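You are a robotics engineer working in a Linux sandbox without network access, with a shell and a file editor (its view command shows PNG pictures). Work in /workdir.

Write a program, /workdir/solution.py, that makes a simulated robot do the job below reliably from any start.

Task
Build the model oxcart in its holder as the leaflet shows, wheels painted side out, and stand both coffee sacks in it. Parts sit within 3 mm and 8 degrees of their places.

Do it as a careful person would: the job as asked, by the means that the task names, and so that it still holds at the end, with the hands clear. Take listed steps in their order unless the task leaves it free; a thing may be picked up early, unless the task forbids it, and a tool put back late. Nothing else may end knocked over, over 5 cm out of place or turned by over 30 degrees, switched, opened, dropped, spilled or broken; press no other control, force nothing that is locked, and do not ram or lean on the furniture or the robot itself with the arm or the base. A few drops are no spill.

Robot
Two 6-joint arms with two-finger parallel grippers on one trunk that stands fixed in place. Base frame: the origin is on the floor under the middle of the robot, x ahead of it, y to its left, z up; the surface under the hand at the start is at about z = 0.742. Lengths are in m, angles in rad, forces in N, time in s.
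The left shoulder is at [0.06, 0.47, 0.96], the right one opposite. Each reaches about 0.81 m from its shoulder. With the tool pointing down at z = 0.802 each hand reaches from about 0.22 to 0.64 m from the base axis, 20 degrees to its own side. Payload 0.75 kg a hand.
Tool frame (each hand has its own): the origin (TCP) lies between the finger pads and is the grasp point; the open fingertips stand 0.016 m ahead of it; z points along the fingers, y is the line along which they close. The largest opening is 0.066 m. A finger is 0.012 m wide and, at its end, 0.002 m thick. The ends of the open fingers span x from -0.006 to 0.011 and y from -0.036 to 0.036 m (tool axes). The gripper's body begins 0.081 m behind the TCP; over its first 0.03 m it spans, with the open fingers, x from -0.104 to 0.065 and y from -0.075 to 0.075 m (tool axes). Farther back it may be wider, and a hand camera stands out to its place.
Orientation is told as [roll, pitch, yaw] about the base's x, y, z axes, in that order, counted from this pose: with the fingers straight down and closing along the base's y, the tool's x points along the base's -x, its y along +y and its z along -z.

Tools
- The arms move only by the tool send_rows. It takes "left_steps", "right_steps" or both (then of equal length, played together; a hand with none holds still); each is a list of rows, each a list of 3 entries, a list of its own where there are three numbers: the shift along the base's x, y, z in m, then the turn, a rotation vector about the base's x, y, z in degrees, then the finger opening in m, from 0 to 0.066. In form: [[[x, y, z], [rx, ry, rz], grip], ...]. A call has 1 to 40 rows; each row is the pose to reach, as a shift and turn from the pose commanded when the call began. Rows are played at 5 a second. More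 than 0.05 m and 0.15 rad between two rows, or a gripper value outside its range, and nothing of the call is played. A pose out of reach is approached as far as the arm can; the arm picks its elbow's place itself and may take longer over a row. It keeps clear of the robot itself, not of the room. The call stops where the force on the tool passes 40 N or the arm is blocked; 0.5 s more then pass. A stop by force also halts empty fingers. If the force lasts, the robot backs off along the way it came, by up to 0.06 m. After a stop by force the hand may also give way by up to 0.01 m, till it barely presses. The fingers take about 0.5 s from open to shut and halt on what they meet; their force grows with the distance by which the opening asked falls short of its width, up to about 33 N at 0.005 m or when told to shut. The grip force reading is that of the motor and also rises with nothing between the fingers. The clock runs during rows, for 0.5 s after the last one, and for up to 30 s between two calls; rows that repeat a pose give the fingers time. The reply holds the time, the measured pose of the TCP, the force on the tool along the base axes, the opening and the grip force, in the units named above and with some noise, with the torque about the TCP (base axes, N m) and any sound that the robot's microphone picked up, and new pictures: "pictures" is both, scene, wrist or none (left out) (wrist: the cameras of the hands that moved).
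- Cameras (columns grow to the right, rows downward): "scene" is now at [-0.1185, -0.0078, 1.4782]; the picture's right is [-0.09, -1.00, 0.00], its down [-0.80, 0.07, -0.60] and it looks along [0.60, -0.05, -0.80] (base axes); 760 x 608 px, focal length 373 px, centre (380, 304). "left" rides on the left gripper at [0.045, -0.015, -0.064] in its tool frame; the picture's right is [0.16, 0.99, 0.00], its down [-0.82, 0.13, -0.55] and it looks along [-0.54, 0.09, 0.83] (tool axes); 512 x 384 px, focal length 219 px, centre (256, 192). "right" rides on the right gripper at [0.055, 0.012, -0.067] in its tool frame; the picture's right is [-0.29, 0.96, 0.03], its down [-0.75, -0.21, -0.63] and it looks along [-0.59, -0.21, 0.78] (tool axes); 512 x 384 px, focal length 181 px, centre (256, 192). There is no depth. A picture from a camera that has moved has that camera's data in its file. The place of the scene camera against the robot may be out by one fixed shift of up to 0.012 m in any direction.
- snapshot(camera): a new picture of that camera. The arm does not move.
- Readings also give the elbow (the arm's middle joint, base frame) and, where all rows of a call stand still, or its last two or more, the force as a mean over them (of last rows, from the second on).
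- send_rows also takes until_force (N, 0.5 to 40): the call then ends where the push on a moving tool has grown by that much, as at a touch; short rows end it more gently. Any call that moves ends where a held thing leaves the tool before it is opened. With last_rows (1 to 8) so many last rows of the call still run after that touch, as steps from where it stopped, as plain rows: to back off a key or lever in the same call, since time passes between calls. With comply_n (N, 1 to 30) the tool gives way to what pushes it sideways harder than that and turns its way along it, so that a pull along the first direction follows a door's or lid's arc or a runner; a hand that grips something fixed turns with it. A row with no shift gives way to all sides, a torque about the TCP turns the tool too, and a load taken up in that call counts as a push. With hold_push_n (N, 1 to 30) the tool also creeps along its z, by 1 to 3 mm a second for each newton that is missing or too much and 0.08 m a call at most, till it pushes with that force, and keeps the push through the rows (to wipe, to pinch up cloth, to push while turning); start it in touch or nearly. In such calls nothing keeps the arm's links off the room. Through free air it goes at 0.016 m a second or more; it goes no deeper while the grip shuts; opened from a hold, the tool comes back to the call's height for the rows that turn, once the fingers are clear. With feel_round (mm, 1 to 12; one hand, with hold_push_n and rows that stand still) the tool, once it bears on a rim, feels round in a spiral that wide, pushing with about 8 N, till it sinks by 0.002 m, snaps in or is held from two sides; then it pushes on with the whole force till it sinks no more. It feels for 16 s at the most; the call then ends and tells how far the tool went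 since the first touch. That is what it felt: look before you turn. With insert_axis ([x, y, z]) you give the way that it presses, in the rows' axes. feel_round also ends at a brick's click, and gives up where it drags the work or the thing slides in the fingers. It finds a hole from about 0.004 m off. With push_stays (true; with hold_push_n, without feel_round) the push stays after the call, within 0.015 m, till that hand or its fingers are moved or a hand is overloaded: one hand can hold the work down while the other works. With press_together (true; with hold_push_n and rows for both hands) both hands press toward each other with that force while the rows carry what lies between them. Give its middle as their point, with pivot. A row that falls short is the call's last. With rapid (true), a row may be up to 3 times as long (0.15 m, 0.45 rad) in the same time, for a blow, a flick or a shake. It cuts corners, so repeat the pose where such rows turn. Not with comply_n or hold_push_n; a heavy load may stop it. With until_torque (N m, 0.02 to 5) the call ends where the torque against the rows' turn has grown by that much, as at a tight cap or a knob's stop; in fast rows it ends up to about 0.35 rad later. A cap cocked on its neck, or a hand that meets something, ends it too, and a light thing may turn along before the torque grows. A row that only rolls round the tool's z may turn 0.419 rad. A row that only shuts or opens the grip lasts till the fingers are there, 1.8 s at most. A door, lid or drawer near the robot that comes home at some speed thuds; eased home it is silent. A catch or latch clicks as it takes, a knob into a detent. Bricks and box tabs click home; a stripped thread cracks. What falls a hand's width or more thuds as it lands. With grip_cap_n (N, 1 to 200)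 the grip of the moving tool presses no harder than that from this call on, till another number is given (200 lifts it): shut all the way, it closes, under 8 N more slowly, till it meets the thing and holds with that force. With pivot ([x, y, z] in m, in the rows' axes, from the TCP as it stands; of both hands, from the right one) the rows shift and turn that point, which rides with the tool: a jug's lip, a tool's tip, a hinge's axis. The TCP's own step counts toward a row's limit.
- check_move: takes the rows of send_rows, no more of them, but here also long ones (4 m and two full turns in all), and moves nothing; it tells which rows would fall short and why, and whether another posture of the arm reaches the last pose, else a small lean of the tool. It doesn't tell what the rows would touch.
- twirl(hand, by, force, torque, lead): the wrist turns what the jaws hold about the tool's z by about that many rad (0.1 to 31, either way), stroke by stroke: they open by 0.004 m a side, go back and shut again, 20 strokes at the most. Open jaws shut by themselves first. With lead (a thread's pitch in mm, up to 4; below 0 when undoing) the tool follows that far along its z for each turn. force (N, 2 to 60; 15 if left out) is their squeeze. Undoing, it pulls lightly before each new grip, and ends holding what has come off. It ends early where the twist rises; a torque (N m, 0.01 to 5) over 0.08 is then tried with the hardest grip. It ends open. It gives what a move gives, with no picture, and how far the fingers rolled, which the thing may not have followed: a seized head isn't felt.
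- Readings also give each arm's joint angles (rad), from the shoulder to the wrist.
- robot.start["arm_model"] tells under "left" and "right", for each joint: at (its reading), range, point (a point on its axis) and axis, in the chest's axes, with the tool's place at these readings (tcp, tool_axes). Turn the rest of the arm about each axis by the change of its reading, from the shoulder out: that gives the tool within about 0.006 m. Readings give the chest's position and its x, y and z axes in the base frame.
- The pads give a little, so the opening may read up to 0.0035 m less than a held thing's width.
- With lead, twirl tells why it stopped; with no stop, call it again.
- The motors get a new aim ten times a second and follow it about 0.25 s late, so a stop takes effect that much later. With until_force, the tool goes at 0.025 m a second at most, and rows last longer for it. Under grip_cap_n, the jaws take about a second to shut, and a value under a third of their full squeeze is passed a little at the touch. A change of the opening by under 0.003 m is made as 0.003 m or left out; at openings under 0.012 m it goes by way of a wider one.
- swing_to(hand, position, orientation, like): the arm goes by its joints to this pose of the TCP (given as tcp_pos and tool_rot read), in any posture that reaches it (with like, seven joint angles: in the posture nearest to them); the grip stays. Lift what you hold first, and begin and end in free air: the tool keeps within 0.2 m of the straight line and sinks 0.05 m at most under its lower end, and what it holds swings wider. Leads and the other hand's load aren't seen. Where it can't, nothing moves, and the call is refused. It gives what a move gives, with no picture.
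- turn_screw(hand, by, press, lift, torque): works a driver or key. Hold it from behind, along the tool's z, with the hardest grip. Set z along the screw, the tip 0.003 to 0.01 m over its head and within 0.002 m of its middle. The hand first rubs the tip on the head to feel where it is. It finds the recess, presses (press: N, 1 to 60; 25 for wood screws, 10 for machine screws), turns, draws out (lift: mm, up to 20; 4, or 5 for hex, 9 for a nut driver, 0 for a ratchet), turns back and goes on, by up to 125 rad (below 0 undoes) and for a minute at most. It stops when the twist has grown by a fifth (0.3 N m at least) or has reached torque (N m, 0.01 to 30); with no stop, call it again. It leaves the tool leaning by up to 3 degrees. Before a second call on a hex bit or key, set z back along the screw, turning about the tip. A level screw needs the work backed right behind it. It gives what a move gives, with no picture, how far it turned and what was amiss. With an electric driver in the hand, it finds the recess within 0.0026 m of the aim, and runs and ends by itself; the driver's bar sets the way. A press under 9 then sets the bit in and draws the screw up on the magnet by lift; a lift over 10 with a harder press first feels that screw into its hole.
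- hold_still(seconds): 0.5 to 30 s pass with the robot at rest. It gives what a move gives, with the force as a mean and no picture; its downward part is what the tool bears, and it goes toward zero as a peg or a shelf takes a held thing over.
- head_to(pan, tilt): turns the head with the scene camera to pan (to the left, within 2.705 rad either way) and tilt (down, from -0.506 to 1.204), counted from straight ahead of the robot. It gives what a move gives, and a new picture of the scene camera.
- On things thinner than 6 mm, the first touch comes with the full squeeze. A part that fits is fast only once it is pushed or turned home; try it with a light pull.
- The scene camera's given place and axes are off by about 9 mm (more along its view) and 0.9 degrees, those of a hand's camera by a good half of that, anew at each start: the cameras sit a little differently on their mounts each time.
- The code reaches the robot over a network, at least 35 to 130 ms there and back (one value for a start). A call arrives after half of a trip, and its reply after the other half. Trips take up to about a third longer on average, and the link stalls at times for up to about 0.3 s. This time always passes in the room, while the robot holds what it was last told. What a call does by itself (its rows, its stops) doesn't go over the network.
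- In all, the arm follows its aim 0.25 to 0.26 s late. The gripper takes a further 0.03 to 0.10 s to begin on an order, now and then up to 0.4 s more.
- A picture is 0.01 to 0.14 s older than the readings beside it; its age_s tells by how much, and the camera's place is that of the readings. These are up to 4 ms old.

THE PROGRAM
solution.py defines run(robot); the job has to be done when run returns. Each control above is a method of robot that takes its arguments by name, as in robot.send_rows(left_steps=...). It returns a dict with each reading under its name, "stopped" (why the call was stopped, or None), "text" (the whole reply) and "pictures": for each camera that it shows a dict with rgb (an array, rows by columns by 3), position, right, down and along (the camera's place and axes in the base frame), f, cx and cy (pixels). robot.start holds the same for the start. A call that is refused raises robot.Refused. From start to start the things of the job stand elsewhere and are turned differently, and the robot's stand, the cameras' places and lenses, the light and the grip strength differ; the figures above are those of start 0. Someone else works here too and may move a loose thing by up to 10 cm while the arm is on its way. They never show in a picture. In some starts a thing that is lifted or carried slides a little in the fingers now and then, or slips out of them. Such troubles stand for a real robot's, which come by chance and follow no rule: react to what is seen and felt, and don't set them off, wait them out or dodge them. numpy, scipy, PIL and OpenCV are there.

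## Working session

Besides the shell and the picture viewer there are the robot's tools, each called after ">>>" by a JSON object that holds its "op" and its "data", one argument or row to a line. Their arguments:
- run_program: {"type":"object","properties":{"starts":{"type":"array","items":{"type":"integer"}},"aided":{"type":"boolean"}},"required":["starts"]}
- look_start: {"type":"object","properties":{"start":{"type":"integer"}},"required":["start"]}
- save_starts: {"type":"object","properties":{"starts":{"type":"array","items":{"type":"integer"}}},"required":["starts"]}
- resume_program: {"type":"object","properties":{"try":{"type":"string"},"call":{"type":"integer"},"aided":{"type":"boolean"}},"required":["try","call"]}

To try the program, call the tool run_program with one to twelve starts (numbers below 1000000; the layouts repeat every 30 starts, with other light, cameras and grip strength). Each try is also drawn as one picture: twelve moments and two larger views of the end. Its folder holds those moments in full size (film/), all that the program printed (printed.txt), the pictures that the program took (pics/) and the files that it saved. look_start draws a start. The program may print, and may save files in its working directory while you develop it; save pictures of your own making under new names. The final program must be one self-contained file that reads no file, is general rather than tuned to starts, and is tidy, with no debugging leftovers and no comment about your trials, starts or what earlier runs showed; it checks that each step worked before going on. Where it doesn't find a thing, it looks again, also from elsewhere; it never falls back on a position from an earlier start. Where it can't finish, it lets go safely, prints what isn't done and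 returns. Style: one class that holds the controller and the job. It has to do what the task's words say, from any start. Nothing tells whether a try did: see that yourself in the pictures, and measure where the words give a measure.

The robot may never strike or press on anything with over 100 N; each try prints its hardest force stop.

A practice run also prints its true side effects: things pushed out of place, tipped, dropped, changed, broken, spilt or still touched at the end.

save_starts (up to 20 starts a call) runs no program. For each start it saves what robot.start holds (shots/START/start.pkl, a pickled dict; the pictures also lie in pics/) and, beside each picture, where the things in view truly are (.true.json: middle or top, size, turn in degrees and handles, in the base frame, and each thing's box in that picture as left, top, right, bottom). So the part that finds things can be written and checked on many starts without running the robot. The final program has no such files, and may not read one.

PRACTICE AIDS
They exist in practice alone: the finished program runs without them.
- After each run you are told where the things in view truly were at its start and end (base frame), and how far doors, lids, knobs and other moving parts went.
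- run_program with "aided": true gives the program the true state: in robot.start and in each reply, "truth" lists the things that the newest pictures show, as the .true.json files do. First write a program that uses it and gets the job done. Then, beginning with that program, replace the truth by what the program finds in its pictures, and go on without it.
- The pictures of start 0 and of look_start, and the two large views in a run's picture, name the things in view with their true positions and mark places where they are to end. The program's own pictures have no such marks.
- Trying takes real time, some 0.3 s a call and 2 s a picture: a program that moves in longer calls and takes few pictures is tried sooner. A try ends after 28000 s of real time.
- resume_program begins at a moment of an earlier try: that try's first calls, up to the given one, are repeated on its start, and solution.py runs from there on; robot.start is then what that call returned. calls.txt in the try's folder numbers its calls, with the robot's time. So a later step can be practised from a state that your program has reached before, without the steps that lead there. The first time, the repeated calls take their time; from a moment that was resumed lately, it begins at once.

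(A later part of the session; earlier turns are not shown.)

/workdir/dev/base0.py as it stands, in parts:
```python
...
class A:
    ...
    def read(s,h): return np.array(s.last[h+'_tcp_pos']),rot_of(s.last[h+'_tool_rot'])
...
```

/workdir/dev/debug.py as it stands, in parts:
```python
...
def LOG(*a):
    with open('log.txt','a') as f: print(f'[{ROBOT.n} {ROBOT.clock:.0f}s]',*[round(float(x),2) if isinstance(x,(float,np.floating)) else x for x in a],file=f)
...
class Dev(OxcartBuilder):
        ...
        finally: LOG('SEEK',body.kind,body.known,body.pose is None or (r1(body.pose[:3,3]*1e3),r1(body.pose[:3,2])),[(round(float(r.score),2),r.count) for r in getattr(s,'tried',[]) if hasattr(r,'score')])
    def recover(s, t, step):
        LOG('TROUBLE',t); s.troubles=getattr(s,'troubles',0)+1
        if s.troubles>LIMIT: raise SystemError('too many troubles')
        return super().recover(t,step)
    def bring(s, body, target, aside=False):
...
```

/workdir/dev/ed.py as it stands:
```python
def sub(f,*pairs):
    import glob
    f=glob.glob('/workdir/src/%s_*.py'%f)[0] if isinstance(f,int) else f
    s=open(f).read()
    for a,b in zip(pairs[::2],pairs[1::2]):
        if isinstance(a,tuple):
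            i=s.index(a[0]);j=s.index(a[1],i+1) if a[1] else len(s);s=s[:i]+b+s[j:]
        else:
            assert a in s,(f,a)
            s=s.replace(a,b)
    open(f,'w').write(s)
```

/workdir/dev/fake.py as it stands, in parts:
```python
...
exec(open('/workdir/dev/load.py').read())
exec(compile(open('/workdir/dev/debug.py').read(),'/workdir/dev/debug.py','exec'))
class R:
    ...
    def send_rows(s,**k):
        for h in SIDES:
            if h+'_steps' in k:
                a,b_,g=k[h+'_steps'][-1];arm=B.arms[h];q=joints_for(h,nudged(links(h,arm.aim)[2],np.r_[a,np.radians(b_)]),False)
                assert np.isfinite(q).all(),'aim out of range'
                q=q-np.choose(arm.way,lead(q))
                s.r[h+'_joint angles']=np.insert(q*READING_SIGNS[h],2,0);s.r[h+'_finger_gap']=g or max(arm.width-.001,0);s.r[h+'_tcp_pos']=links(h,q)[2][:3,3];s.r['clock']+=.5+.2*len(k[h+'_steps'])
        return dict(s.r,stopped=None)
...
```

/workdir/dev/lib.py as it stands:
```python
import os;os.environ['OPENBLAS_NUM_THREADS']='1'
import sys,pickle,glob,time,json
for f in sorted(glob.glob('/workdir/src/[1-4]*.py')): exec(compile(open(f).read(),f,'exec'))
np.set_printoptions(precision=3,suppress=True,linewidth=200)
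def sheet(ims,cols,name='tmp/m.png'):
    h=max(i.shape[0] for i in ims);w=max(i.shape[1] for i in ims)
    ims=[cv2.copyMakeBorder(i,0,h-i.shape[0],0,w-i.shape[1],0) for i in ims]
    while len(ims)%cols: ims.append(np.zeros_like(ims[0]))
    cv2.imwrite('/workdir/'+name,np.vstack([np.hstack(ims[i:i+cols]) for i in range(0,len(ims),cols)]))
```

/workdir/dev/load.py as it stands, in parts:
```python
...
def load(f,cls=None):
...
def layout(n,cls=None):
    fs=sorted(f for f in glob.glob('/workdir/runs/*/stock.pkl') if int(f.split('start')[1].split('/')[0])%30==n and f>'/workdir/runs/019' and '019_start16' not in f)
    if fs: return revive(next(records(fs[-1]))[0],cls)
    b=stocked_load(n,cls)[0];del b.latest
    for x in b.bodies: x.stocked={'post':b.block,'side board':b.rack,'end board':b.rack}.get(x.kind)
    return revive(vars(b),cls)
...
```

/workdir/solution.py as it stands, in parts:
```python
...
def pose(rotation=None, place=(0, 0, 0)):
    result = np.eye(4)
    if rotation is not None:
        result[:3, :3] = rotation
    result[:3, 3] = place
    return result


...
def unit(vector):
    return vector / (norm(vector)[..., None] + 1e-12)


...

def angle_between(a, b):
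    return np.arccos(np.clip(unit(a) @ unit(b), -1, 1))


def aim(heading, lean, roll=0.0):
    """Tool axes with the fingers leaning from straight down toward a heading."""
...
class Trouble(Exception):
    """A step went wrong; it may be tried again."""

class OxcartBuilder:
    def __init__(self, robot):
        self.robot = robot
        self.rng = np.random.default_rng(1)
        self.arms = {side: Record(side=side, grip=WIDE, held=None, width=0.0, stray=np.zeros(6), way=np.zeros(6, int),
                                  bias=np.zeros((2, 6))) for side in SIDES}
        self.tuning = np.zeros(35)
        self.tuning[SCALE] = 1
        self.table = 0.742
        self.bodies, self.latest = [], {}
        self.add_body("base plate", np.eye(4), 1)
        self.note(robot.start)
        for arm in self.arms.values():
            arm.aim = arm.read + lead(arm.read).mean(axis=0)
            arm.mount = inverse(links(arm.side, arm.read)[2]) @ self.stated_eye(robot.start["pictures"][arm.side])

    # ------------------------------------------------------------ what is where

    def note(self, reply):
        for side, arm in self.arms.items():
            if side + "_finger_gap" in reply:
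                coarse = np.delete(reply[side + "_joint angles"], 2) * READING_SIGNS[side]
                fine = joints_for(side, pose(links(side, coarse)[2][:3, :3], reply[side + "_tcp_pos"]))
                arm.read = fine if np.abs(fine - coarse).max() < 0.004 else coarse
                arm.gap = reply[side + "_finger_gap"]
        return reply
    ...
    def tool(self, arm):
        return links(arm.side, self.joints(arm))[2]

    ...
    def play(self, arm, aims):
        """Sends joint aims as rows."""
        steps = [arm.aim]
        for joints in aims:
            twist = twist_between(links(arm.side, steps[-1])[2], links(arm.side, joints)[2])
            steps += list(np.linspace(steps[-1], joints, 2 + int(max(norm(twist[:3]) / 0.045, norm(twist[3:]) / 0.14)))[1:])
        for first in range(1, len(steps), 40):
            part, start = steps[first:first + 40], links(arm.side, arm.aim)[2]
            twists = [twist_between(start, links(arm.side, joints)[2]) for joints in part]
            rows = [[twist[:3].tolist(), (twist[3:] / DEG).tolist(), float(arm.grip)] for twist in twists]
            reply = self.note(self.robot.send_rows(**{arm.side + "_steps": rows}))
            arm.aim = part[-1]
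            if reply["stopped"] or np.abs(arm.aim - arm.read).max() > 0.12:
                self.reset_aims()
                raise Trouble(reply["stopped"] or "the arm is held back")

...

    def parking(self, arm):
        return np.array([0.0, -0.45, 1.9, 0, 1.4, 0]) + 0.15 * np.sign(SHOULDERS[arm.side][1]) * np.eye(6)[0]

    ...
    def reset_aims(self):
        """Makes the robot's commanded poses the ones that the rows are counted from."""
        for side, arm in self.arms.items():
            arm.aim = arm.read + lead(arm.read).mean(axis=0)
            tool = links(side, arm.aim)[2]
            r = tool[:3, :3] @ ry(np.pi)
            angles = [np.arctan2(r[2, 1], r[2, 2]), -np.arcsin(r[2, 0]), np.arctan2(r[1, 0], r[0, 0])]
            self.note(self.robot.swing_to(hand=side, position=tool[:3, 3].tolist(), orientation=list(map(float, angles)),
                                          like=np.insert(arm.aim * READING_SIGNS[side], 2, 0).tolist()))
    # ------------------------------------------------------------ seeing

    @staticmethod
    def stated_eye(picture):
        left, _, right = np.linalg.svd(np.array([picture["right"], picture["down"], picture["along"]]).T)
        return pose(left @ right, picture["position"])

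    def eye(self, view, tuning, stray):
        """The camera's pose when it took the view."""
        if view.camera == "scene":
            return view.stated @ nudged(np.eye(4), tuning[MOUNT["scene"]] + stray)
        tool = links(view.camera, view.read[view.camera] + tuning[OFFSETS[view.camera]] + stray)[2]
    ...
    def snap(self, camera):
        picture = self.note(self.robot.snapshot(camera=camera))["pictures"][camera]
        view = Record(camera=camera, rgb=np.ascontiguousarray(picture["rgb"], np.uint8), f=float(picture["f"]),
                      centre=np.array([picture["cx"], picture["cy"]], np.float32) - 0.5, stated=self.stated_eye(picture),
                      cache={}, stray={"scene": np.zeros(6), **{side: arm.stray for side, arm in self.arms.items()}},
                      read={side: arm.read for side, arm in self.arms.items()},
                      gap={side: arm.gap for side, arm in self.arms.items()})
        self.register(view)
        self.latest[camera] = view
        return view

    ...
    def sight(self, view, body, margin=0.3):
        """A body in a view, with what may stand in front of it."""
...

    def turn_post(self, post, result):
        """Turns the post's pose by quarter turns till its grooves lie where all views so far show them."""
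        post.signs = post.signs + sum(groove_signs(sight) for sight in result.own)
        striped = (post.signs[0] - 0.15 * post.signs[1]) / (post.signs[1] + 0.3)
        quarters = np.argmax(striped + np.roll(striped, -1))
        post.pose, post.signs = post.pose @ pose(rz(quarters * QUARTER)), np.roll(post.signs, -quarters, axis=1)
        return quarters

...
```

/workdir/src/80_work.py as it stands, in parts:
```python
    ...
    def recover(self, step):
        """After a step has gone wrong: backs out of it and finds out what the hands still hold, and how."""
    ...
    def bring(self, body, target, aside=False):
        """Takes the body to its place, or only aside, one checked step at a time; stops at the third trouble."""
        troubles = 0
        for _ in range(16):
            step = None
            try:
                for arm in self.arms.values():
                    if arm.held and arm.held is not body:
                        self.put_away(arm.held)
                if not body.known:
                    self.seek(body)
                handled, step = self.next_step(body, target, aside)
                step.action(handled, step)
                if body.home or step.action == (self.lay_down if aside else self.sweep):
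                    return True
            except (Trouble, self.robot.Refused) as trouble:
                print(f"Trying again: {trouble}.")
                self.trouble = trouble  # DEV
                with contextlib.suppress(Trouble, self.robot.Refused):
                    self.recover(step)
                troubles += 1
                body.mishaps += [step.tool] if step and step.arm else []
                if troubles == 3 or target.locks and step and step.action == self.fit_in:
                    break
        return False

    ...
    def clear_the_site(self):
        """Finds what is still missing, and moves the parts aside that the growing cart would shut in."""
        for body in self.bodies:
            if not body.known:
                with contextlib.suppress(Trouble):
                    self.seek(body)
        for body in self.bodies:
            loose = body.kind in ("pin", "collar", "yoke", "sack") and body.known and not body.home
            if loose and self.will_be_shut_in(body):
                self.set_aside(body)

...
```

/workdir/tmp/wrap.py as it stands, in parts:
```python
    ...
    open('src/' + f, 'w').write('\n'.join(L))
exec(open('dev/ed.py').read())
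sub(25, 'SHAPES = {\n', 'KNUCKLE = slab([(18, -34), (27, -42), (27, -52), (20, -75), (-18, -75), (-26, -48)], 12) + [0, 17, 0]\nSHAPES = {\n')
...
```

```bash
cd /workdir && cat > tmp/e2.py <<'EOF'
exec(open('dev/ed.py').read())
sub(50, '''    # ------------------------------------------------------------ what is where
''', '''    def order(self, control, **arguments):
        """Calls one of the robot's controls and notes the readings in its reply."""
        try:
            return self.note(control(**arguments))
        except self.robot.Refused as refusal:
            raise Trouble(str(refusal)) from refusal

    # ------------------------------------------------------------ what is where
''',
 'self.note(self.robot.send_rows(**{arm.side + "_steps": rows}))', 'self.order(self.robot.send_rows, **{arm.side + "_steps": rows})',
 '''self.note(self.robot.swing_to(hand=side, position=tool[:3, 3].tolist(),
                                          orientation=list(map(float, angles)), like=posture.tolist()))''',
 '''self.order(self.robot.swing_to, hand=side, position=tool[:3, 3].tolist(),
                       orientation=list(map(float, angles)), like=posture.tolist())''',
 'class OxcartBuilder:\n', 'class OxcartBuilder:\n    """Keeps a model of the table up to date from the pictures, plans in it, and checks each step by sight."""\n\n')
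sub(60, 'self.note(self.robot.snapshot(camera=camera))', 'self.order(self.robot.snapshot, camera=camera)')
s=open('src/80_work.py').read()
s=s.replace('suppress(Trouble, self.robot.Refused)','suppress(Trouble)').replace('except (Trouble, self.robot.Refused) as trouble','except (Trouble, ValueError) as trouble')
s=s.replace('print(f"Trying again: {trouble}.")','print(f"Setback: {trouble}.")')
open('src/80_work.py','w').write(s)
sub('dev/debug.py', "def recover(s, t, step):\n        LOG('TROUBLE',t)", "def recover(s, step):\n        LOG('TROUBLE',s.trouble);del s.trouble", 'super().recover(t,step)', 'super().recover(step)')
EOF
python tmp/e2.py; grep -n "Refused" src/*; cat > dev/mk.sh <<'EOF'
#!/bin/sh
cd /workdir
if [ -z "$1" ]; then cat src/*.py | grep -v '# DEV$' > solution.py; else cat src/*.py dev/debug.py dev/t_$1.py > solution.py; fi
python -c "import ast;ast.parse(open('solution.py').read())"
EOF
cat dev/load.py | head -20; (OPENBLAS_NUM_THREADS=1 python dev/fake.py 3 9 12 > tmp/f1.txt 2>&1 &  OPENBLAS_NUM_THREADS=1 python dev/fake.py 16 17 28 > tmp/f2.txt 2>&1; wait); cat tmp/f1.txt tmp/f2.txt
```

```text
src/50_class.py:47:        except self.robot.Refused as refusal:
# offline: a builder restored from a survey
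exec(open('/workdir/dev/lib.py').read())
exec(compile(''.join(open(f).read() for f in sorted(glob.glob('/workdir/src/[5-8]*.py'))),'/workdir/tmp/cls.py','exec'))
open('/workdir/tmp/cls.py','w').write(''.join(open(f).read() for f in sorted(glob.glob('/workdir/src/[5-8]*.py'))))
cv2.setNumThreads(1);np.set_printoptions(precision=2,legacy='1.25')
NAMES={'painted wheel':'wheel','axle collar':'collar','grooved post':'post','linchpin':'pin','ox yoke':'yoke','little coffee sack':'sack','post block':'block'}
def surveys():
    out={}
    for f in sorted(glob.glob('/workdir/runs/*/survey.pkl')): out[int(f.split('start')[1].split('/')[0])]=f
    return dict(sorted(out.items()))
def load(f,cls=None):
    if isinstance(f,int): f=surveys()[f]
    d=pickle.load(open(f,'rb'));b=(cls or OxcartBuilder)(Record(start=d['start']))
    b.cart=b.add_body('cart',np.eye(4));b.adopt(d['tuning']);b.leaflet=b.add_body('leaflet',d['leaflet']);T={}
    for i,v in enumerate(d['views']):
        v.stray={s:np.zeros(6) for s in MOUNT}
        b.register(v)
        for t in getattr(v,'truth',None) or d['start'].get('truth') or []: T[t['name'],tuple(t['centre'])]=t
    b.truth=list(T.values());return b,d['views']
def truth_of(b,kind,frame):
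3 []: co~ pi~ pi~ wh wh co co pi pi po hpo po po si si hen en yo pi sa sa | rows 1579 out [129, 2, 0] high 180 428 1201 59
9 []: (drag)co~ pi~ wh wh co co pi pi hhhpo hpo po po si si hhen en yo pi sa sa | rows 1773 out [51, 0, 0] high 159 499 1462 80
12 []: pi~ (drag)pi~ pi~ wh wh co co pi pi po po po po hsi si hen en yo pi sa sa | rows 1601 out [121, 0, 0] high 52 443 1258 71
16 []: co~ pi~ wh (drag)wh co co pi pi po po hpo po si si en en yo pi sa sa | rows 1638 out [43, 0, 0] high 41 447 1256 74
17 []: wh wh co co pi pi hhpo po po po si si hen en yo pi sa sa | rows 1555 out [63, 5, 0] high 102 425 1230 48
28 []: co~ co~ wh (drag)wh co co pi pi po hhhpo po po si si en en yo pi sa sa | rows 1558 out [102, 0, 0] high 116 442 1257 73
```

```bash
cd /workdir && grep -l "DRAG sweep" runs/02[5-9]*/log.txt tmp/fake/*/log.txt; dev/mk.sh && wc solution.py && python - <<'EOF'
import ast,re,builtins
src=open('/workdir/solution.py').read();t=ast.parse(src)
names=[n.id for n in ast.walk(t) if isinstance(n,ast.Name) and isinstance(n.ctx,ast.Load)]
attrs=[n.attr for n in ast.walk(t) if isinstance(n,ast.Attribute) and isinstance(n.ctx,ast.Load)]
for n in ast.walk(t):
    if isinstance(n,ast.FunctionDef):
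        if n.name not in names and n.name not in attrs: print('unused def',n.name)
        used={x.id for x in ast.walk(n) if isinstance(x,ast.Name) and isinstance(x.ctx,ast.Load)}
        for a in n.args.args+n.args.kwonlyargs:
            if a.arg not in used: print('unused arg',n.name,a.arg)
        for x in ast.walk(n):
            if isinstance(x,ast.Name) and isinstance(x.ctx,ast.Store) and x.id not in used and x.id!='_': print('unused var',n.name,x.id)
for n in t.body:
    if isinstance(n,ast.Assign):
        for x in ast.walk(n.targets[0]):
            if isinstance(x,ast.Name) and x.id not in names: print('unused const',x.id)
st={n.attr for n in ast.walk(t) if isinstance(n,ast.Attribute) and isinstance(n.ctx,ast.Store)}
kw={k.arg for n in ast.walk(t) if isinstance(n,ast.Call) and getattr(n.func,'id','')=='Record' for k in n.keywords if k.arg}
print('unread attrs',(st|kw)-set(attrs))
print([l for l in src.split('\n') if '#' in l and '----' not in l])
EOF
```

```text
runs/025_start53/log.txt
runs/025_start61/log.txt
runs/025_start62/log.txt
runs/026_start52/log.txt
runs/026_start83/log.txt
runs/028_start121/log.txt
runs/029_start122/log.txt
tmp/fake/1/log.txt
tmp/fake/19/log.txt
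tmp/fake/2/log.txt
tmp/fake/22/log.txt
tmp/fake/23/log.txt
  2407  15575 134188 solution.py
unused def angle_between
unused def run
unused def __init__
unused arg parking self
unused arg turn_post self
unread attrs {'weight'}
["# Where each hand looks at first: x and y in mm (no y: along the cart), heading from the arm's own and lean", '# of the view in degrees, distance in mm, and wrist roll in degrees.', '# How each thing can lie: its turn, and the angle about the vertical after which it looks the same.', '# Into how many equal poses each part can be turned about its own z.', "# The turns about its core by which a part's pose is easily mistaken.", '# How often a part may be gripped anew on its way, and how far the fingers push before a stand follows.', "# The tuning's entries: the model's size, the cart's place and yaw, the cameras' mounts and the joints' offsets.", '# How far each joint strays from its offset from one posture to the next.', "# How far a body may be from where it is thought to be, in mm and degrees; in the tool's axes if it is held.", "# The share of a body's outline that must be found for it to count as seen.", '# The share of its edges that stand out at all, where many run between faces of one colour.']
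```

```bash
cd /workdir && grep -n "angle_between" -r dev/*.py src | head; python - <<'EOF'
exec(open('dev/ed.py').read())
sub(10, '''def angle_between(a, b):
    return np.arccos(np.clip(unit(a) @ unit(b), -1, 1))


''', '')
sub(50, '    def parking(self, arm):', '    @staticmethod\n    def parking(arm):')
sub(65, '    def turn_post(self, post, result):', '    @staticmethod\n    def turn_post(post, result):')
EOF
(OPENBLAS_NUM_THREADS=1 python dev/fake.py 1 19 > tmp/f1.txt 2>&1 &  OPENBLAS_NUM_THREADS=1 python dev/fake.py 2 22 > tmp/f2.txt 2>&1; wait); cat tmp/f1.txt tmp/f2.txt; dev/mk.sh; grep -c DEV solution.py; tail -30 solution.py
```

```text
src/10_geom.py:96:def angle_between(a, b):
1 ['pin']: Setback: no way to reach the yoke.
Setback: no way to reach the yoke.
Setback: no way to reach the yoke.
yo~*** FAILED Setback: no way to reach the yoke.
Setback: no way to reach the yoke.
Setback: no way to reach the yoke.
yo~*** FAILED co~ (sweep)Setback: no way to reach the yoke.
too many troubles| rows 36 out [0, 0, 0] high 0 12 25 147
19 []: co~ pi~ wh wh co co pi pi po po po po si si hen en yo pi sa sa | rows 1492 out [108, 0, 0] high 52 401 1145 55
2 []: (sweep)yo yo~ pi~ pi~ wh wh co co pi pi po po po po hsi si hen en yo pi sa sa | rows 1661 out [117, 3, 0] high 91 444 1264 81
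22 []: (drag)co~ (sweep)yo yo~ pi~ wh wh co co pi pi po po po po si si hen en yo pi sa sa | rows 1743 out [86, 0, 0] high 117 438 1239 77
0
                self.review([self.part_at(other) for other in LEAFLET])
            setbacks.append(target)
            if sum(other is target for other in setbacks) == 8 or body.setbacks > 2 and not body.known:
                break

    def finish(self):
        """Lets go of what is held, draws the hands clear and tells what isn't done."""
        for arm in self.arms.values():
            with contextlib.suppress(Trouble):
                if arm.held:
                    self.put_away(arm.held)
        for arm in self.arms.values():
            with contextlib.suppress(Trouble):
                self.make_way(arm)
        missing = ", ".join(target.kind for target in self.undone())
        print(f"Not done: {missing}." if missing else "The oxcart is built.")

    def work(self):
        try:
            self.prepare()
            self.clear_the_site()
            self.build()
        except (Trouble, ValueError) as trouble:
            print(f"Stopped: {trouble}.")
        finally:
            self.finish()


def run(robot):
    OxcartBuilder(robot).work()
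```

```bash
cd /workdir && cp -r src src_new && cp dev/debug.py tmp/debug_new.py && rm -rf src && cp -r src_bak7 src && python - <<'EOF'
exec(open('dev/ed.py').read())
sub('dev/debug.py', "def recover(s, step):\n        LOG('TROUBLE',s.trouble);del s.trouble", "def recover(s, t, step):\n        LOG('TROUBLE',t)", 'super().recover(step)', 'super().recover(t,step)')
EOF
OPENBLAS_NUM_THREADS=1 python dev/fake.py 1; rm -rf src; mv src_new src; cp tmp/debug_new.py dev/debug.py; grep -E "PLAN|DRAG|SEEK|TROUBLE" runs/028_start121/log.txt | head -20 | cut -c1-200; sed -n 20,60p dev/load.py
```

```text
1 ['pin']: yo~*** FAILED yo~*** FAILED co~ (sweep)too many troubles| rows 36 out [0, 0, 0] high 0 12 25 139
[127 295s] SEEK pin True ([320.3, 288.7, 737.7], [0.6, 0.8, -0.0]) [(0.56, 170), (0.75, 200), (0.45, 237), (0.47, 214), (0.62, 328), (0.31, 361), (0.27, 418), (0.26, 362), (0.22, 452), (0.32, 364)]
[127 295s] PLAN 2 collar aside pL0>lL0>pL33>fL-57 [475.5, 207.3, 732.2]
[138 330s] PLAN 2 collar aside lL-4>pL33>fL-57 [475.2, 205.0, 764.8]
[145 344s] DRAG sweep collar [572.0, -7.3, 732.3] [-9.0, 117.1, -0.0]
[145 344s] PLAN -1 yoke  pL22>sL-68 [579.1, 278.5, 731.8]
[148 359s] TROUBLE the yoke isn't where it was
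[155 371s] SEEK yoke True ([660.8, 227.9, 732.0], [-0.0, -0.0, 1.0]) [(0.95, 339), (0.46, 381), (0.46, 333), (0.35, 289), (0.34, 404)]
[155 371s] PLAN -1 yoke  pL33>hR74>hL-74>sL-68 [660.8, 227.9, 732.0]
[166 392s] TROUBLE the fingers missed the yoke
[167 393s] PLAN -1 yoke  pL-33>hR79>hL-83>sL-68 [662.6, 227.8, 732.8]
[170 403s] TROUBLE the yoke isn't where it was
[170 403s] TROUBLE the yoke doesn't get to the collar
[170 403s] TROUBLE no way to reach the collar
[170 403s] TROUBLE no way to reach the collar
[170 403s] DRAG collar dR-34 [572.0, -7.3, 732.3] [19.2, -16.1, 0.0]
[199 519s] SEEK collar True ([585.8, -18.1, 732.5], [-0.0, -0.0, 1.0]) []
[199 519s] PLAN 2 collar aside pR-45!4>lR-44>pL-44>fL46 [585.8, -18.1, 732.5]
[210 541s] PLAN 2 collar aside lR-45>pL33>fL-57 [586.1, -23.0, 763.9]
[217 557s] PLAN 0 wheel  pL33>fL-57 [320.3, 120.5, 731.6]
[234 584s] PLAN 0 wheel  fL-57 [317.0, 121.4, 764.0]
def truth_of(b,kind,frame):
    c=apply(frame,SHAPES[kind].middle*b.mm);ts=[t for t in b.truth if NAMES.get(t['name'],t['name'])==kind]
    if not ts: return np.full(3,999.),0
    t=min(ts,key=lambda t:norm(c-t['centre']));return (c-t['centre'])*1000,wrap(bearing(frame[:,0])-t['yaw']*DEG)/DEG
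def draw(b,v,bodies=None,k=2,crop=None):
    im=cv2.resize(v.rgb[...,::-1],None,fx=k,fy=k,interpolation=cv2.INTER_CUBIC)
    for body in bodies or [x for x in b.bodies if x.known]:
        e=visible_edges(v,body.shape,inverse(v.eye)@b.solid(body)[1],b.sight(v,body).screens)
        for p in e.pixel: cv2.circle(im,tuple(np.rint((p+.5)*k-.5).astype(int)),0,(0,255,0),-1)
    return im
def stocked_load(n,cls=None):
    b,views=load(n,cls)
    for k,p in pickle.load(open(f'/workdir/tmp/stock{n}.pkl','rb'))[2:]: setattr(b,k,b.add_body(k,p))
    b.outline_table()
    if os.path.exists(f'/workdir/tmp/leaf{n}.pkl'): b.leaflet.pose,b.leaflet.size=pickle.load(open(f'/workdir/tmp/leaf{n}.pkl','rb'))
    return b,views
def closeup(b,v,bodies,size=400,half=None,plain=False):
    c=apply(inverse(v.eye),np.mean([apply(b.solid(x)[1],x.shape.middle) for x in bodies],axis=0));p=project(v,c)
    h=(half or bodies[0].shape.radius*1.3)*MM*v.f/c[2];k=size/(2*h);M=np.array([[k,0,-k*(p[0]-h)],[0,k,-k*(p[1]-h)]])
    im=cv2.warpAffine(v.rgb[...,::-1],M,(size,size),flags=cv2.INTER_CUBIC)
    for body in [] if plain else bodies:
        e=visible_edges(v,body.shape,inverse(v.eye)@b.solid(body)[1],b.sight(v,body).screens)
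        for q in e.pixel: cv2.circle(im,tuple(np.rint(M@np.r_[q,1]).astype(int)),1,(0,255,0),-1)
    return im
class Un(pickle.Unpickler):
    def persistent_load(s,k): return SHAPES[k]
def records(f):
    with open(f,'rb') as h:
        while True:
            try: yield Un(h).load()
            except EOFError: return
def revive(st,cls=None):
    b=object.__new__(cls or OxcartBuilder);vars(b).update(st)
    if not hasattr(b,'latest'): b.latest={s:Record(camera=s,f=200.,centre=np.array([256,192.]),stray={k:np.zeros(6) for k in MOUNT}) for s in SIDES}
    for v in b.latest.values():
        if not hasattr(v,'rgb'): v.rgb=np.zeros((384,512,3),np.uint8)
    for x in b.bodies:
        vars(x).setdefault('origin',None);vars(x).setdefault('stand',x.stocked);vars(x).setdefault('mishaps',[]);vars(x).setdefault('setbacks',0);vars(x).setdefault('pressed',False)
    for x in b.bodies:
        for k in ('home','entered'):
            g=getattr(x,k)
```

```bash
cd /workdir && cat > tmp/q.py <<'EOF'
exec(open('/workdir/dev/load.py').read())
B=layout(1)
for x in B.bodies:
    if x.kind in ('pin','yoke'): print(x.kind,x.known,None if x.pose is None else np.round(x.pose[:3,3]*1e3))
EOF
OPENBLAS_NUM_THREADS=1 python tmp/q.py; dev/mk.sh; cp solution.py tmp/final_v1.py; md5sum solution.py; nproc; env | grep -i -E "thread|omp"
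```

```text
yoke True [579. 279. 732.]
pin True [606. 118. 738.]
pin True [262. 435. 737.]
pin False [591. 321. 753.]
f4d3a481f19e69ce92f99611872f0877  solution.py
2
```

>>> {"op": "run_program", "data": {
  "starts": [226,227,218,223,229,230],
  "aided": false
}}

```text
start 226: the program ran to its end; ended at 2247 s after 1157 calls; force stops 0; side effects: none; picture: runs/030_start226/film.png
truly, at the start (base frame, m): painted wheel middle [0.311, 0.121, 0.746], turned 141.0 degrees; axle collar middle [0.335, -0.063, 0.739], turned -136.0 degrees; painted wheel middle [0.3, -0.32, 0.746], turned 180.0 degrees; axle collar middle [0.209, -0.356, 0.739], turned 53.0 degrees; grooved post middle [0.617, 0.17, 0.785], turned 88.0 degrees; grooved post middle [0.615, 0.123, 0.785], turned 88.0 degrees; grooved post middle [0.614, 0.075, 0.785], turned 88.0 degrees; grooved post middle [0.612, 0.028, 0.785], turned 88.0 degrees; linchpin middle [0.425, 0.039, 0.74], turned -150.0 degrees; linchpin middle [0.241, -0.181, 0.74], turned 123.0 degrees; side board middle [0.459, -0.263, 0.769], turned 3.0 degrees; side board middle [0.463, -0.339, 0.769], turned 3.0 degrees; end board middle [0.461, -0.301, 0.769], turned -177.0 degrees; end board middle [0.465, -0.377, 0.769], turned -177.0 degrees; ox yoke middle [0.399, 0.216, 0.745], turned -179.0 degrees; little coffee sack middle [0.339, -0.525, 0.768], turned -155.0 degrees
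truly, at the end (base frame, m): painted wheel middle [0.473, -0.074, 0.79], turned -7.0 degrees; axle collar middle [0.475, -0.057, 0.79], turned 173.0 degrees; painted wheel middle [0.457, -0.199, 0.79], turned -7.0 degrees; axle collar middle [0.455, -0.214, 0.79], turned -8.0 degrees; grooved post middle [0.526, -0.108, 0.841], turned 173.0 degrees; grooved post middle [0.517, -0.179, 0.841], turned 82.0 degrees; grooved post middle [0.404, -0.165, 0.841], turned -8.0 degrees; grooved post middle [0.413, -0.093, 0.841], turned -95.0 degrees; linchpin middle [0.293, -0.115, 0.808], turned 99.0 degrees; linchpin middle [0.476, -0.048, 0.794], turned 9.0 degrees; linchpin middle [0.454, -0.225, 0.794], turned -155.0 degrees; side board middle [0.47, -0.101, 0.842], turned 173.0 degrees; side board middle [0.461, -0.172, 0.842], turned 173.0 degrees; end board middle [0.522, -0.144, 0.842], turned 83.0 degrees; end board middle [0.409, -0.129, 0.842], turned 83.0 degrees; ox yoke middle [0.294, -0.115, 0.806], turned 83.0 degrees
Setback: the side board isn't in its place.
Setback: the sack isn't where it was.
The oxcart is built.

start 227: the program ran to its end; ended at 1792 s after 943 calls; force stops 0; side effects: none; picture: runs/030_start227/film.png
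truly, at the start (base frame, m): painted wheel middle [0.431, 0.103, 0.754], turned -83.0 degrees; axle collar middle [0.457, -0.181, 0.747], turned 160.0 degrees; painted wheel middle [0.347, -0.143, 0.754], turned -47.0 degrees; axle collar middle [0.354, 0.12, 0.747], turned -19.0 degrees; grooved post middle [0.6, 0.282, 0.793], turned -62.0 degrees; grooved post middle [0.62, 0.238, 0.793], turned 115.0 degrees; grooved post middle [0.64, 0.194, 0.793], turned 115.0 degrees; grooved post middle [0.66, 0.15, 0.793], turned 115.0 degrees; linchpin middle [0.411, 0.423, 0.748], turned -122.0 degrees; linchpin middle [0.309, 0.252, 0.748], turned 30.0 degrees; linchpin middle [0.351, 0.067, 0.748], turned 120.0 degrees; side board middle [0.572, -0.183, 0.778], turned -1.0 degrees; side board middle [0.57, -0.261, 0.778], turned -1.0 degrees; end board middle [0.571, -0.222, 0.778], turned 179.0 degrees; end board middle [0.57, -0.299, 0.778], turned 179.0 degrees; ox yoke middle [0.325, 0.399, 0.753], turned -121.0 degrees
truly, at the end (base frame, m): painted wheel middle [0.547, 0.048, 0.799], turned 3.0 degrees; axle collar middle [0.554, -0.096, 0.799], turned 3.0 degrees; painted wheel middle [0.554, -0.08, 0.799], turned -177.0 degrees; axle collar middle [0.546, 0.064, 0.799], turned -177.0 degrees; grooved post middle [0.49, 0.018, 0.85], turned -83.0 degrees; grooved post middle [0.61, -0.049, 0.85], turned 92.0 degrees; grooved post middle [0.494, -0.056, 0.85], turned 0.0 degrees; grooved post middle [0.606, 0.024, 0.85], turned -177.0 degrees; linchpin middle [0.375, -0.025, 0.817], turned 17.0 degrees; linchpin middle [0.545, 0.075, 0.802], turned 36.0 degrees; linchpin middle [0.555, -0.107, 0.802], turned 138.0 degrees; side board middle [0.552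, -0.053, 0.852], turned 3.0 degrees; side board middle [0.549, 0.021, 0.852], turned 3.0 degrees; end board middle [0.493, -0.019, 0.852], turned -87.0 degrees; end board middle [0.608, -0.013, 0.852], turned -87.0 degrees; ox yoke middle [0.375, -0.026, 0.815], turned -87.0 degrees
The oxcart is built.

start 218: the program ran to its end; ended at 2655 s after 1357 calls; force stops 0; side effects: none; picture: runs/030_start218/film.png
truly, at the start (base frame, m): painted wheel middle [0.313, 0.188, 0.755], turned 115.0 degrees; axle collar middle [0.365, -0.124, 0.748], turned -100.0 degrees; painted wheel middle [0.276, -0.247, 0.755], turned 173.0 degrees; axle collar middle [0.216, -0.104, 0.748], turned 22.0 degrees; grooved post middle [0.489, 0.296, 0.794], turned -89.0 degrees; grooved post middle [0.486, 0.248, 0.794], turned 86.0 degrees; grooved post middle [0.483, 0.2, 0.794], turned 86.0 degrees; grooved post middle [0.48, 0.152, 0.794], turned -1.0 degrees; linchpin middle [0.514, 0.361, 0.749], turned 37.0 degrees; linchpin middle [0.698, 0.195, 0.749], turned 137.0 degrees; linchpin middle [0.315, 0.063, 0.749], turned -35.0 degrees; side board middle [0.525, -0.301, 0.778], turned -17.0 degrees; side board middle [0.502, -0.374, 0.778], turned -17.0 degrees; end board middle [0.513, -0.338, 0.778], turned 163.0 degrees; end board middle [0.491, -0.411, 0.778], turned 163.0 degrees; ox yoke middle [0.548, -0.024, 0.754], turned 163.0 degrees
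truly, at the end (base frame, m): painted wheel middle [0.454, -0.009, 0.8], turned 176.0 degrees; axle collar middle [0.456, 0.007, 0.8], turned -4.0 degrees; painted wheel middle [0.444, -0.138, 0.8], turned 177.0 degrees; grooved post middle [0.51, -0.042, 0.851], turned 176.0 degrees; grooved post middle [0.504, -0.115, 0.851], turned 84.0 degrees; grooved post middle [0.395, -0.033, 0.851], turned -94.0 degrees; grooved post middle [0.389, -0.106, 0.851], turned -7.0 degrees; linchpin middle [0.456, 0.017, 0.803], turned -8.0 degrees; linchpin middle [0.274, -0.06, 0.818], turned 38.0 degrees; linchpin middle [0.442, -0.165, 0.803], turned 176.0 degrees; side board middle [0.453, -0.037, 0.853], turned 176.0 degrees; side board middle [0.447, -0.11, 0.853], turned 176.0 degrees; end board middle [0.507, -0.079, 0.853], turned 86.0 degrees; end board middle [0.392, -0.07, 0.853], turned 86.0 degrees; ox yoke middle [0.274, -0.061, 0.816], turned 85.0 degrees; little coffee sack middle [0.425, -0.072, 0.859], turned -27.0 degrees
Setback: the collar has turned in the fingers.
Setback: the pin isn't in its place.
Setback: the pin doesn't go in.
The oxcart is built.

start 223: the program ran to its end; ended at 1913 s after 998 calls; force stops 0; side effects: none; picture: runs/030_start223/film.png
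truly, at the start (base frame, m): painted wheel middle [0.368, 0.327, 0.75], turned -18.0 degrees; axle collar middle [0.435, 0.171, 0.743], turned -121.0 degrees; painted wheel middle [0.387, -0.112, 0.75], turned 118.0 degrees; axle collar middle [0.456, -0.024, 0.743], turned -149.0 degrees; grooved post middle [0.654, 0.355, 0.791], turned 125.0 degrees; grooved post middle [0.683, 0.314, 0.791], turned -54.0 degrees; grooved post middle [0.712, 0.273, 0.791], turned 125.0 degrees; grooved post middle [0.742, 0.231, 0.791], turned 42.0 degrees; linchpin middle [0.497, 0.132, 0.744], turned -9.0 degrees; linchpin middle [0.535, 0.401, 0.744], turned 169.0 degrees; linchpin middle [0.317, 0.185, 0.744], turned 93.0 degrees; side board middle [0.584, -0.153, 0.775], turned -167.0 degrees; side board middle [0.602, -0.232, 0.775], turned -167.0 degrees; end board middle [0.593, -0.192, 0.775], turned -167.0 degrees; end board middle [0.611, -0.271, 0.775], turned -167.0 degrees; ox yoke middle [0.665, 0.46, 0.749], turned -136.0 degrees
truly, at the end (base frame, m): painted wheel middle [0.543, 0.121, 0.797], turned 179.0 degrees; painted wheel middle [0.542, -0.013, 0.798], turned 0.0 degrees; axle collar middle [0.542, -0.03, 0.797], turned 179.0 degrees; grooved post middle [0.481, 0.016, 0.851], turned -2.0 degrees; grooved post middle [0.482, 0.093, 0.851], turned -90.0 degrees; grooved post middle [0.604, 0.092, 0.851], turned -178.0 degrees; grooved post middle [0.603, 0.014, 0.851], turned 88.0 degrees; linchpin middle [0.542, -0.042, 0.801], turned -163.0 degrees; linchpin middle [0.358, 0.056, 0.816], turned -2.0 degrees; side board middle [0.542, 0.015, 0.853], turned 180.0 degrees; side board middle [0.544, 0.092, 0.853], turned 0.0 degrees; end board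 middle [0.482, 0.054, 0.853], turned -91.0 degrees; end board middle [0.604, 0.054, 0.853], turned -91.0 degrees; ox yoke middle [0.358, 0.056, 0.814], turned 89.0 degrees; little coffee sack middle [0.516, 0.055, 0.86], turned -94.0 degrees; little coffee sack middle [0.569, 0.055, 0.86], turned 176.0 degrees
The oxcart is built.

start 229: the program ran to its end; ended at 1947 s after 1047 calls; force stops 0; side effects: none; picture: runs/030_start229/film.png
truly, at the start (base frame, m): painted wheel middle [0.385, 0.191, 0.758], turned -94.0 degrees; axle collar middle [0.519, -0.083, 0.751], turned 0.0 degrees; painted wheel middle [0.407, -0.208, 0.758], turned 42.0 degrees; axle collar middle [0.395, 0.093, 0.751], turned 125.0 degrees; grooved post middle [0.55, 0.392, 0.796], turned 80.0 degrees; grooved post middle [0.542, 0.346, 0.796], turned 80.0 degrees; grooved post middle [0.533, 0.299, 0.796], turned 80.0 degrees; grooved post middle [0.525, 0.253, 0.796], turned 80.0 degrees; linchpin middle [0.284, 0.261, 0.752], turned 20.0 degrees; linchpin middle [0.305, 0.086, 0.752], turned -94.0 degrees; side board middle [0.635, -0.165, 0.781], turned 2.0 degrees; side board middle [0.638, -0.24, 0.781], turned 2.0 degrees; end board middle [0.636, -0.203, 0.781], turned -178.0 degrees; end board middle [0.639, -0.278, 0.781], turned -178.0 degrees; ox yoke middle [0.396, 0.429, 0.757], turned 123.0 degrees; little coffee sack middle [0.618, -0.392, 0.78], turned -170.0 degrees
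truly, at the end (base frame, m): painted wheel middle [0.539, 0.072, 0.801], turned 5.0 degrees; axle collar middle [0.552, -0.069, 0.801], turned -175.0 degrees; painted wheel middle [0.55, -0.052, 0.801], turned -175.0 degrees; axle collar middle [0.538, 0.088, 0.801], turned -175.0 degrees; grooved post middle [0.604, -0.021, 0.851], turned 95.0 degrees; grooved post middle [0.492, -0.031, 0.851], turned 4.0 degrees; grooved post middle [0.598, 0.051, 0.851], turned -175.0 degrees; grooved post middle [0.485, 0.04, 0.851], turned -83.0 degrees; linchpin middle [0.536, 0.099, 0.805], turned 21.0 degrees; linchpin middle [0.553, -0.079, 0.805], turned -175.0 degrees; linchpin middle [0.374, -0.006, 0.819], turned -10.0 degrees; side board middle [0.549, -0.025, 0.853], turned 5.0 degrees; side board middle [0.542, 0.046, 0.853], turned 5.0 degrees; end board middle [0.601, 0.015, 0.853], turned -85.0 degrees; end board middle [0.489, 0.005, 0.853], turned -85.0 degrees; ox yoke middle [0.374, -0.006, 0.817], turned -84.0 degrees
Setback: stopped in row 5 (left hand): the held thing left the tool; the commanded pose is now the measured one.
Setback: the post has turned in the fingers.
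Setback: the post's grooves lie otherwise.
The oxcart is built.

start 230: the program ran to its end; ended at 3383 s after 1256 calls; force stops 6, the hardest at 45 N; side effects: cart collar is still touched; picture: runs/030_start230/film.png
truly, at the start (base frame, m): painted wheel middle [0.323, 0.132, 0.746], turned -117.0 degrees; axle collar middle [0.59, -0.025, 0.739], turned 136.0 degrees; painted wheel middle [0.308, -0.17, 0.746], turned 4.0 degrees; grooved post middle [0.498, 0.427, 0.784], turned 109.0 degrees; grooved post middle [0.513, 0.383, 0.784], turned 109.0 degrees; grooved post middle [0.529, 0.339, 0.784], turned 109.0 degrees; grooved post middle [0.544, 0.296, 0.784], turned 114.0 degrees; linchpin middle [0.48, 0.177, 0.74], turned 168.0 degrees; linchpin middle [0.54, 0.078, 0.74], turned -174.0 degrees; side board middle [0.498, -0.205, 0.769], turned 19.0 degrees; side board middle [0.521, -0.275, 0.769], turned 19.0 degrees; end board middle [0.509, -0.24, 0.769], turned -161.0 degrees; end board middle [0.533, -0.31, 0.769], turned -161.0 degrees; ox yoke middle [0.34, 0.394, 0.745], turned -148.0 degrees; little coffee sack middle [0.328, -0.284, 0.768], turned 10.0 degrees; little coffee sack middle [0.493, -0.459, 0.768], turned -90.0 degrees
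truly, at the end (base frame, m): painted wheel middle [0.452, 0.076, 0.789], turned -176.0 degrees; axle collar middle [0.359, -0.065, 0.739], turned 152.0 degrees; painted wheel middle [0.287, -0.226, 0.746], turned 22.0 degrees; axle collar middle [0.342, -0.507, 1.085], turned -101.0 degrees; grooved post middle [0.498, 0.427, 0.784], turned 109.0 degrees; grooved post middle [0.513, 0.383, 0.784], turned 109.0 degrees; grooved post middle [0.529, 0.339, 0.784], turned 109.0 degrees; grooved post middle [0.544, 0.296, 0.784], turned 114.0 degrees; linchpin middle [0.327, 0.285, 0.74], turned 0.0 degrees; side board middle [0.498, -0.205, 0.769], turned 19.0 degrees; side board middle [0.521, -0.275, 0.769], turned 19.0 degrees; end board middle [0.509, -0.24, 0.769], turned -161.0 degrees; end board middle [0.533, -0.31, 0.769], turned -161.0 degrees; ox yoke middle [0.34, 0.394, 0.745], turned -148.0 degrees; little coffee sack middle [0.328, -0.284, 0.768], turned 10.0 degrees; little coffee sack middle [0.493, -0.459, 0.768], turned -90.0 degrees
Setback: the collar is lost.
Setback: the collar is lost.
Setback: the collar is lost.
Setback: the collar is lost.
Setback: the collar is lost.
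Setback: the collar is lost.
Setback: the pin isn't where it was.
Setback: the wheel isn't in its place.
Setback: the fingers missed the wheel.
Setback: the fingers missed the wheel.
Setback: the wheel isn't where it was.
Setback: the fingers missed the wheel.
Setback: the fingers missed the wheel.
Setback: the fingers missed the wheel.
Setback: the fingers missed the wheel.
Setback: the wheel isn't where it was.
Setback: the fingers missed the wheel.
Setback: no way to reach the wheel.
Setback: the fingers missed the wheel.
Setback: the fingers missed the wheel.
Setback: the fingers missed the wheel.
Setback: the fingers missed the wheel.
Setback: the fingers missed the wheel.
Setback: stopped in row 7 (right hand): the force on the tool passed its limit at 41 N (the readings are from after the stop); the commanded pose is now the measured one.
Setback: the fingers missed the wheel.
Setback: stopped in row 6 (right hand): the force on the tool passed its limit at 45 N (the readings are from after the stop); the commanded pose is now the measured one.
Setback: stopped in row 7 (right hand): the force on the tool passed its limit at 40 N (the readings are from after the stop); the commanded pose is now the measured one.
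Setback: stopped in row 6 (right hand): the force on the tool passed its limit at 41 N (the readings are from after the stop); the commanded pose is now the measured one.
Setback: stopped in row 7 (right hand): the force on the tool passed its limit at 40 N (the readings are from after the stop); the commanded pose is now the measured one.
Setback: the fingers missed the wheel.
Setback: the fingers missed the wheel.
Setback: stopped in row 6 (right hand): the force on the tool passed its limit at 40 N (the readings are from after the stop); the commanded pose is now the measured one.
Not done: wheel, collar, collar, pin, pin, post, post, post, post, side board, side board, end board, end board, yoke, pin, sack, sack.
```

View /workdir/runs/030_start230/film.png

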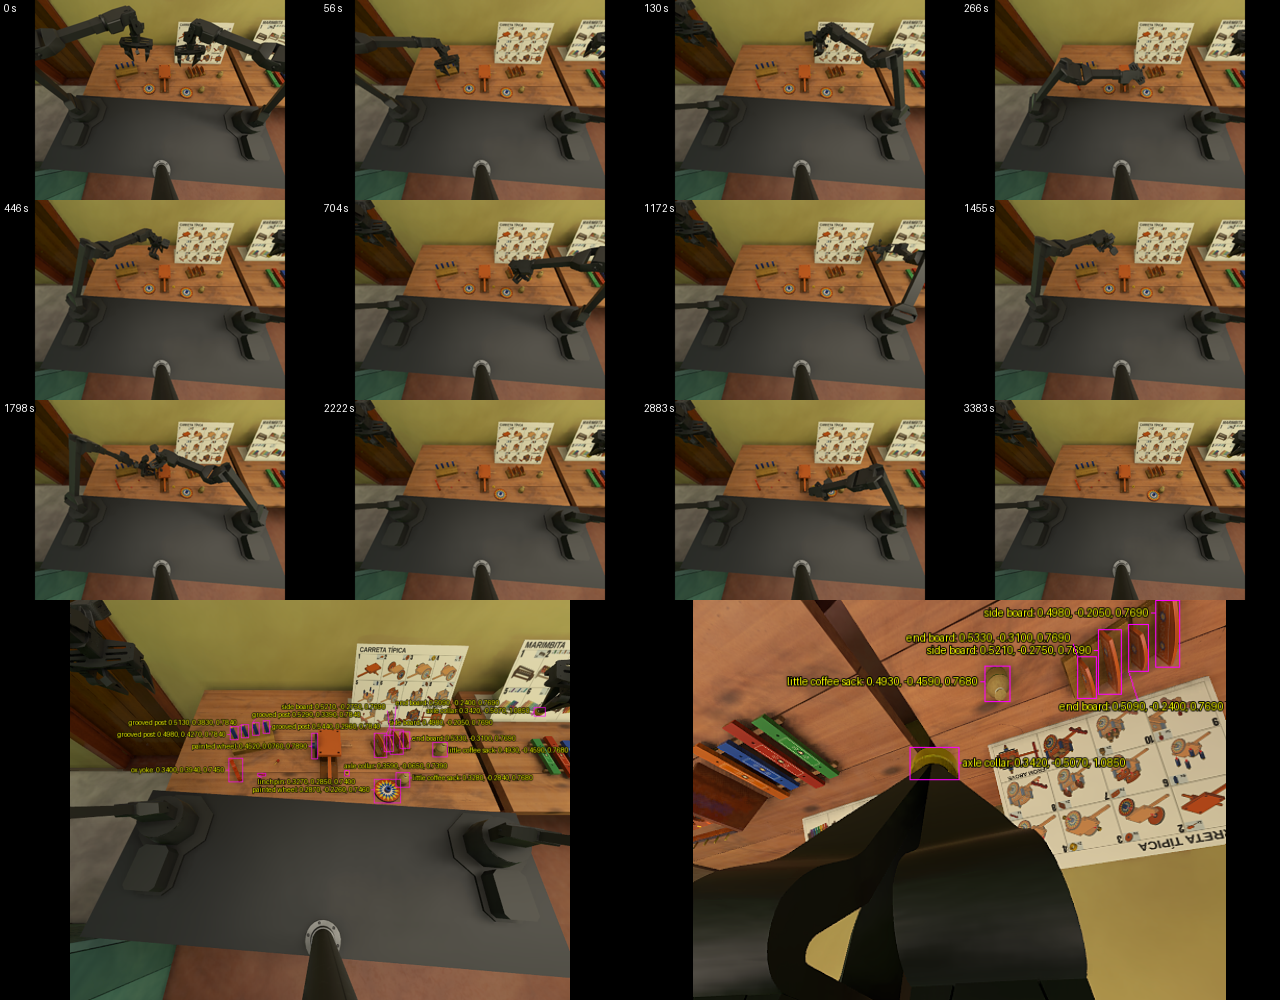

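```bash
cd /workdir; ls runs/030_start230; ls runs/030_start230/pics | wc -l; ls runs/030_start230/pics | head -8; ls runs/030_start230/film; head -c 1500 runs/030_start230/calls.txt; grep -n -i -E "thud|stopped" runs/030_start230/calls.txt | head
```

```text
calls.txt
film
film.png
pics
printed.txt
solution.py
844
000_left.json
000_left.png
000_right.json
000_right.png
000_scene.json
000_scene.png
006_scene.json
006_scene.png
00_0s.png
01_56s.png
02_130s.png
03_266s.png
04_446s.png
05_704s.png
06_1172s.png
07_1455s.png
08_1798s.png
09_2222s.png
10_2883s.png
11_3383s.png
1 4.2 s send_rows
2 8.9 s send_rows
3 9.8 s swing_to
4 10.6 s swing_to
5 10.7 s snapshot
6 15.4 s send_rows
7 15.5 s snapshot
8 16.9 s send_rows
9 17.1 s snapshot
10 21.8 s send_rows
11 21.9 s snapshot
12 23.4 s send_rows
13 23.5 s snapshot
14 33.4 s send_rows
15 33.5 s snapshot
16 36.5 s send_rows
17 36.6 s snapshot
18 39.2 s send_rows
19 39.3 s snapshot
20 43.2 s send_rows
21 43.3 s snapshot
22 50.5 s send_rows
23 50.7 s snapshot
24 55.8 s send_rows
25 55.9 s snapshot
26 59.1 s send_rows
27 59.2 s snapshot
28 62.3 s send_rows
29 62.5 s snapshot
30 66.2 s send_rows
31 66.3 s snapshot
32 69.6 s send_rows
33 69.7 s snapshot
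34 73.4 s send_rows
35 73.5 s snapshot
36 77.1 s send_rows
37 77.2 s snapshot
38 81.0 s send_rows
39 81.1 s snapshot
40 86.4 s send_rows
41 91.3 s send_rows
42 91.4 s snapshot
43 94.4 s send_rows
44 94.6 s snapshot
45 97.2 s send_rows
46 97.3 s snapshot
47 100.4 s send_rows
48 100.5 s snapshot
49 107.6 s send_rows
50 107.7 s snapshot
51 113.1 s send_rows
52 113.2 s snapshot
53 116.3 s send_rows
54 116.4 s snapshot
55 119.6 s send_rows
56 119.7 s snapshot
57 123.4 s send_rows
58 123.5 s snapshot
59 126.8 s send_rows
60 126.9 s snapshot
61 129.9 s send_rows
62 130.1 s snapshot
63 133.1 s send_rows
64 133.2 s snapshot
65 137.0 s send_rows
66 137.1 s snapshot
67 142.7 s send_rows
68 174.1 s send_rows
69 180.2 s send_rows
70 180.3 s snapshot
71 182.4 s send_rows
72 182.6 s snapshot
73 184.5 s send_rows
74 185.6 s send_rows
75 185.7 s snapshot
76 187.1 s send_row
```

```bash
cd /workdir && sed -n 68,135p runs/030_start230/calls.txt | awk '{printf "%s:%s:%s ", $1,$2,substr($4,1,2)}'; echo; ls runs/030_start230/pics | grep png | sed -n 34,75p | tr '\n' ' '; cat runs/030_start230/pics/071_*.json | head -40 | tr -d '\n '; cat dev/sl.py
```

```text
68:174.1:se 69:180.2:se 70:180.3:sn 71:182.4:se 72:182.6:sn 73:184.5:se 74:185.6:se 75:185.7:sn 76:187.1:se 77:188.5:se 78:190.9:se 79:191.1:sn 80:196.8:se 81:196.9:sn 82:198.8:se 83:201.1:se 84:201.9:se 85:203.3:se 86:206.0:se 87:221.5:se 88:221.7:sn 89:225.6:se 90:225.7:sn 91:227.3:se 92:231.7:se 93:231.8:sn 94:234.2:se 95:235.2:se 96:236.5:se 97:243.3:se 98:246.0:se 99:251.7:se 100:258.5:se 101:258.6:sn 102:261.6:se 103:261.8:sn 104:265.9:se 105:266.1:sn 106:274.8:se 107:275.9:se 108:277.5:se 109:282.9:se 110:283.0:sn 111:286.1:se 112:286.2:sn 113:291.2:se 114:291.3:sn 115:312.8:se 116:312.9:sn 117:315.1:se 118:315.2:sn 119:317.0:se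 120:324.3:se 121:324.4:sn 122:327.1:se 123:328.3:se 124:329.6:se 125:330.8:se 126:335.8:se 127:338.5:se 128:344.2:se 129:350.1:se 130:350.3:sn 131:352.4:se 132:352.5:sn 133:356.3:se 134:356.4:sn 135:362.7:se 
084_right.png 089_right.png 091_right.png 095_right.png 099_right.png 1000_right.png 1002_right.png 1005_right.png 1011_right.png 1018_right.png 102_right.png 1030_right.png 1033_right.png 1040_right.png 1052_left.png 1054_left.png 1056_left.png 1061_right.png 1063_right.png 1065_right.png 1068_right.png 1072_right.png 1079_right.png 1091_right.png 1093_right.png 1100_right.png 110_right.png 1113_right.png 1115_right.png 1122_right.png 112_right.png 1135_left.png 1137_left.png 1139_left.png 1143_right.png 1145_right.png 1147_right.png 1150_right.png 1154_right.png 115_right.png 1161_right.png 1164_right.png {"position":[0.2612,-0.1995,0.9554],"right":[0.1105,0.8799,-0.4621],"down":[0.6906,0.2663,0.6724],"along":[0.7147,-0.3934,-0.5783],"f":212.6,"cx":256.0,"cy":192.0,"age_s":0.021}# sl.py RUN_START half call...
exec(open('/workdir/dev/load.py').read())
show_looks(sys.argv[1],list(map(int,sys.argv[3:])),abs(float(sys.argv[2])),plain=float(sys.argv[2])<0)
```

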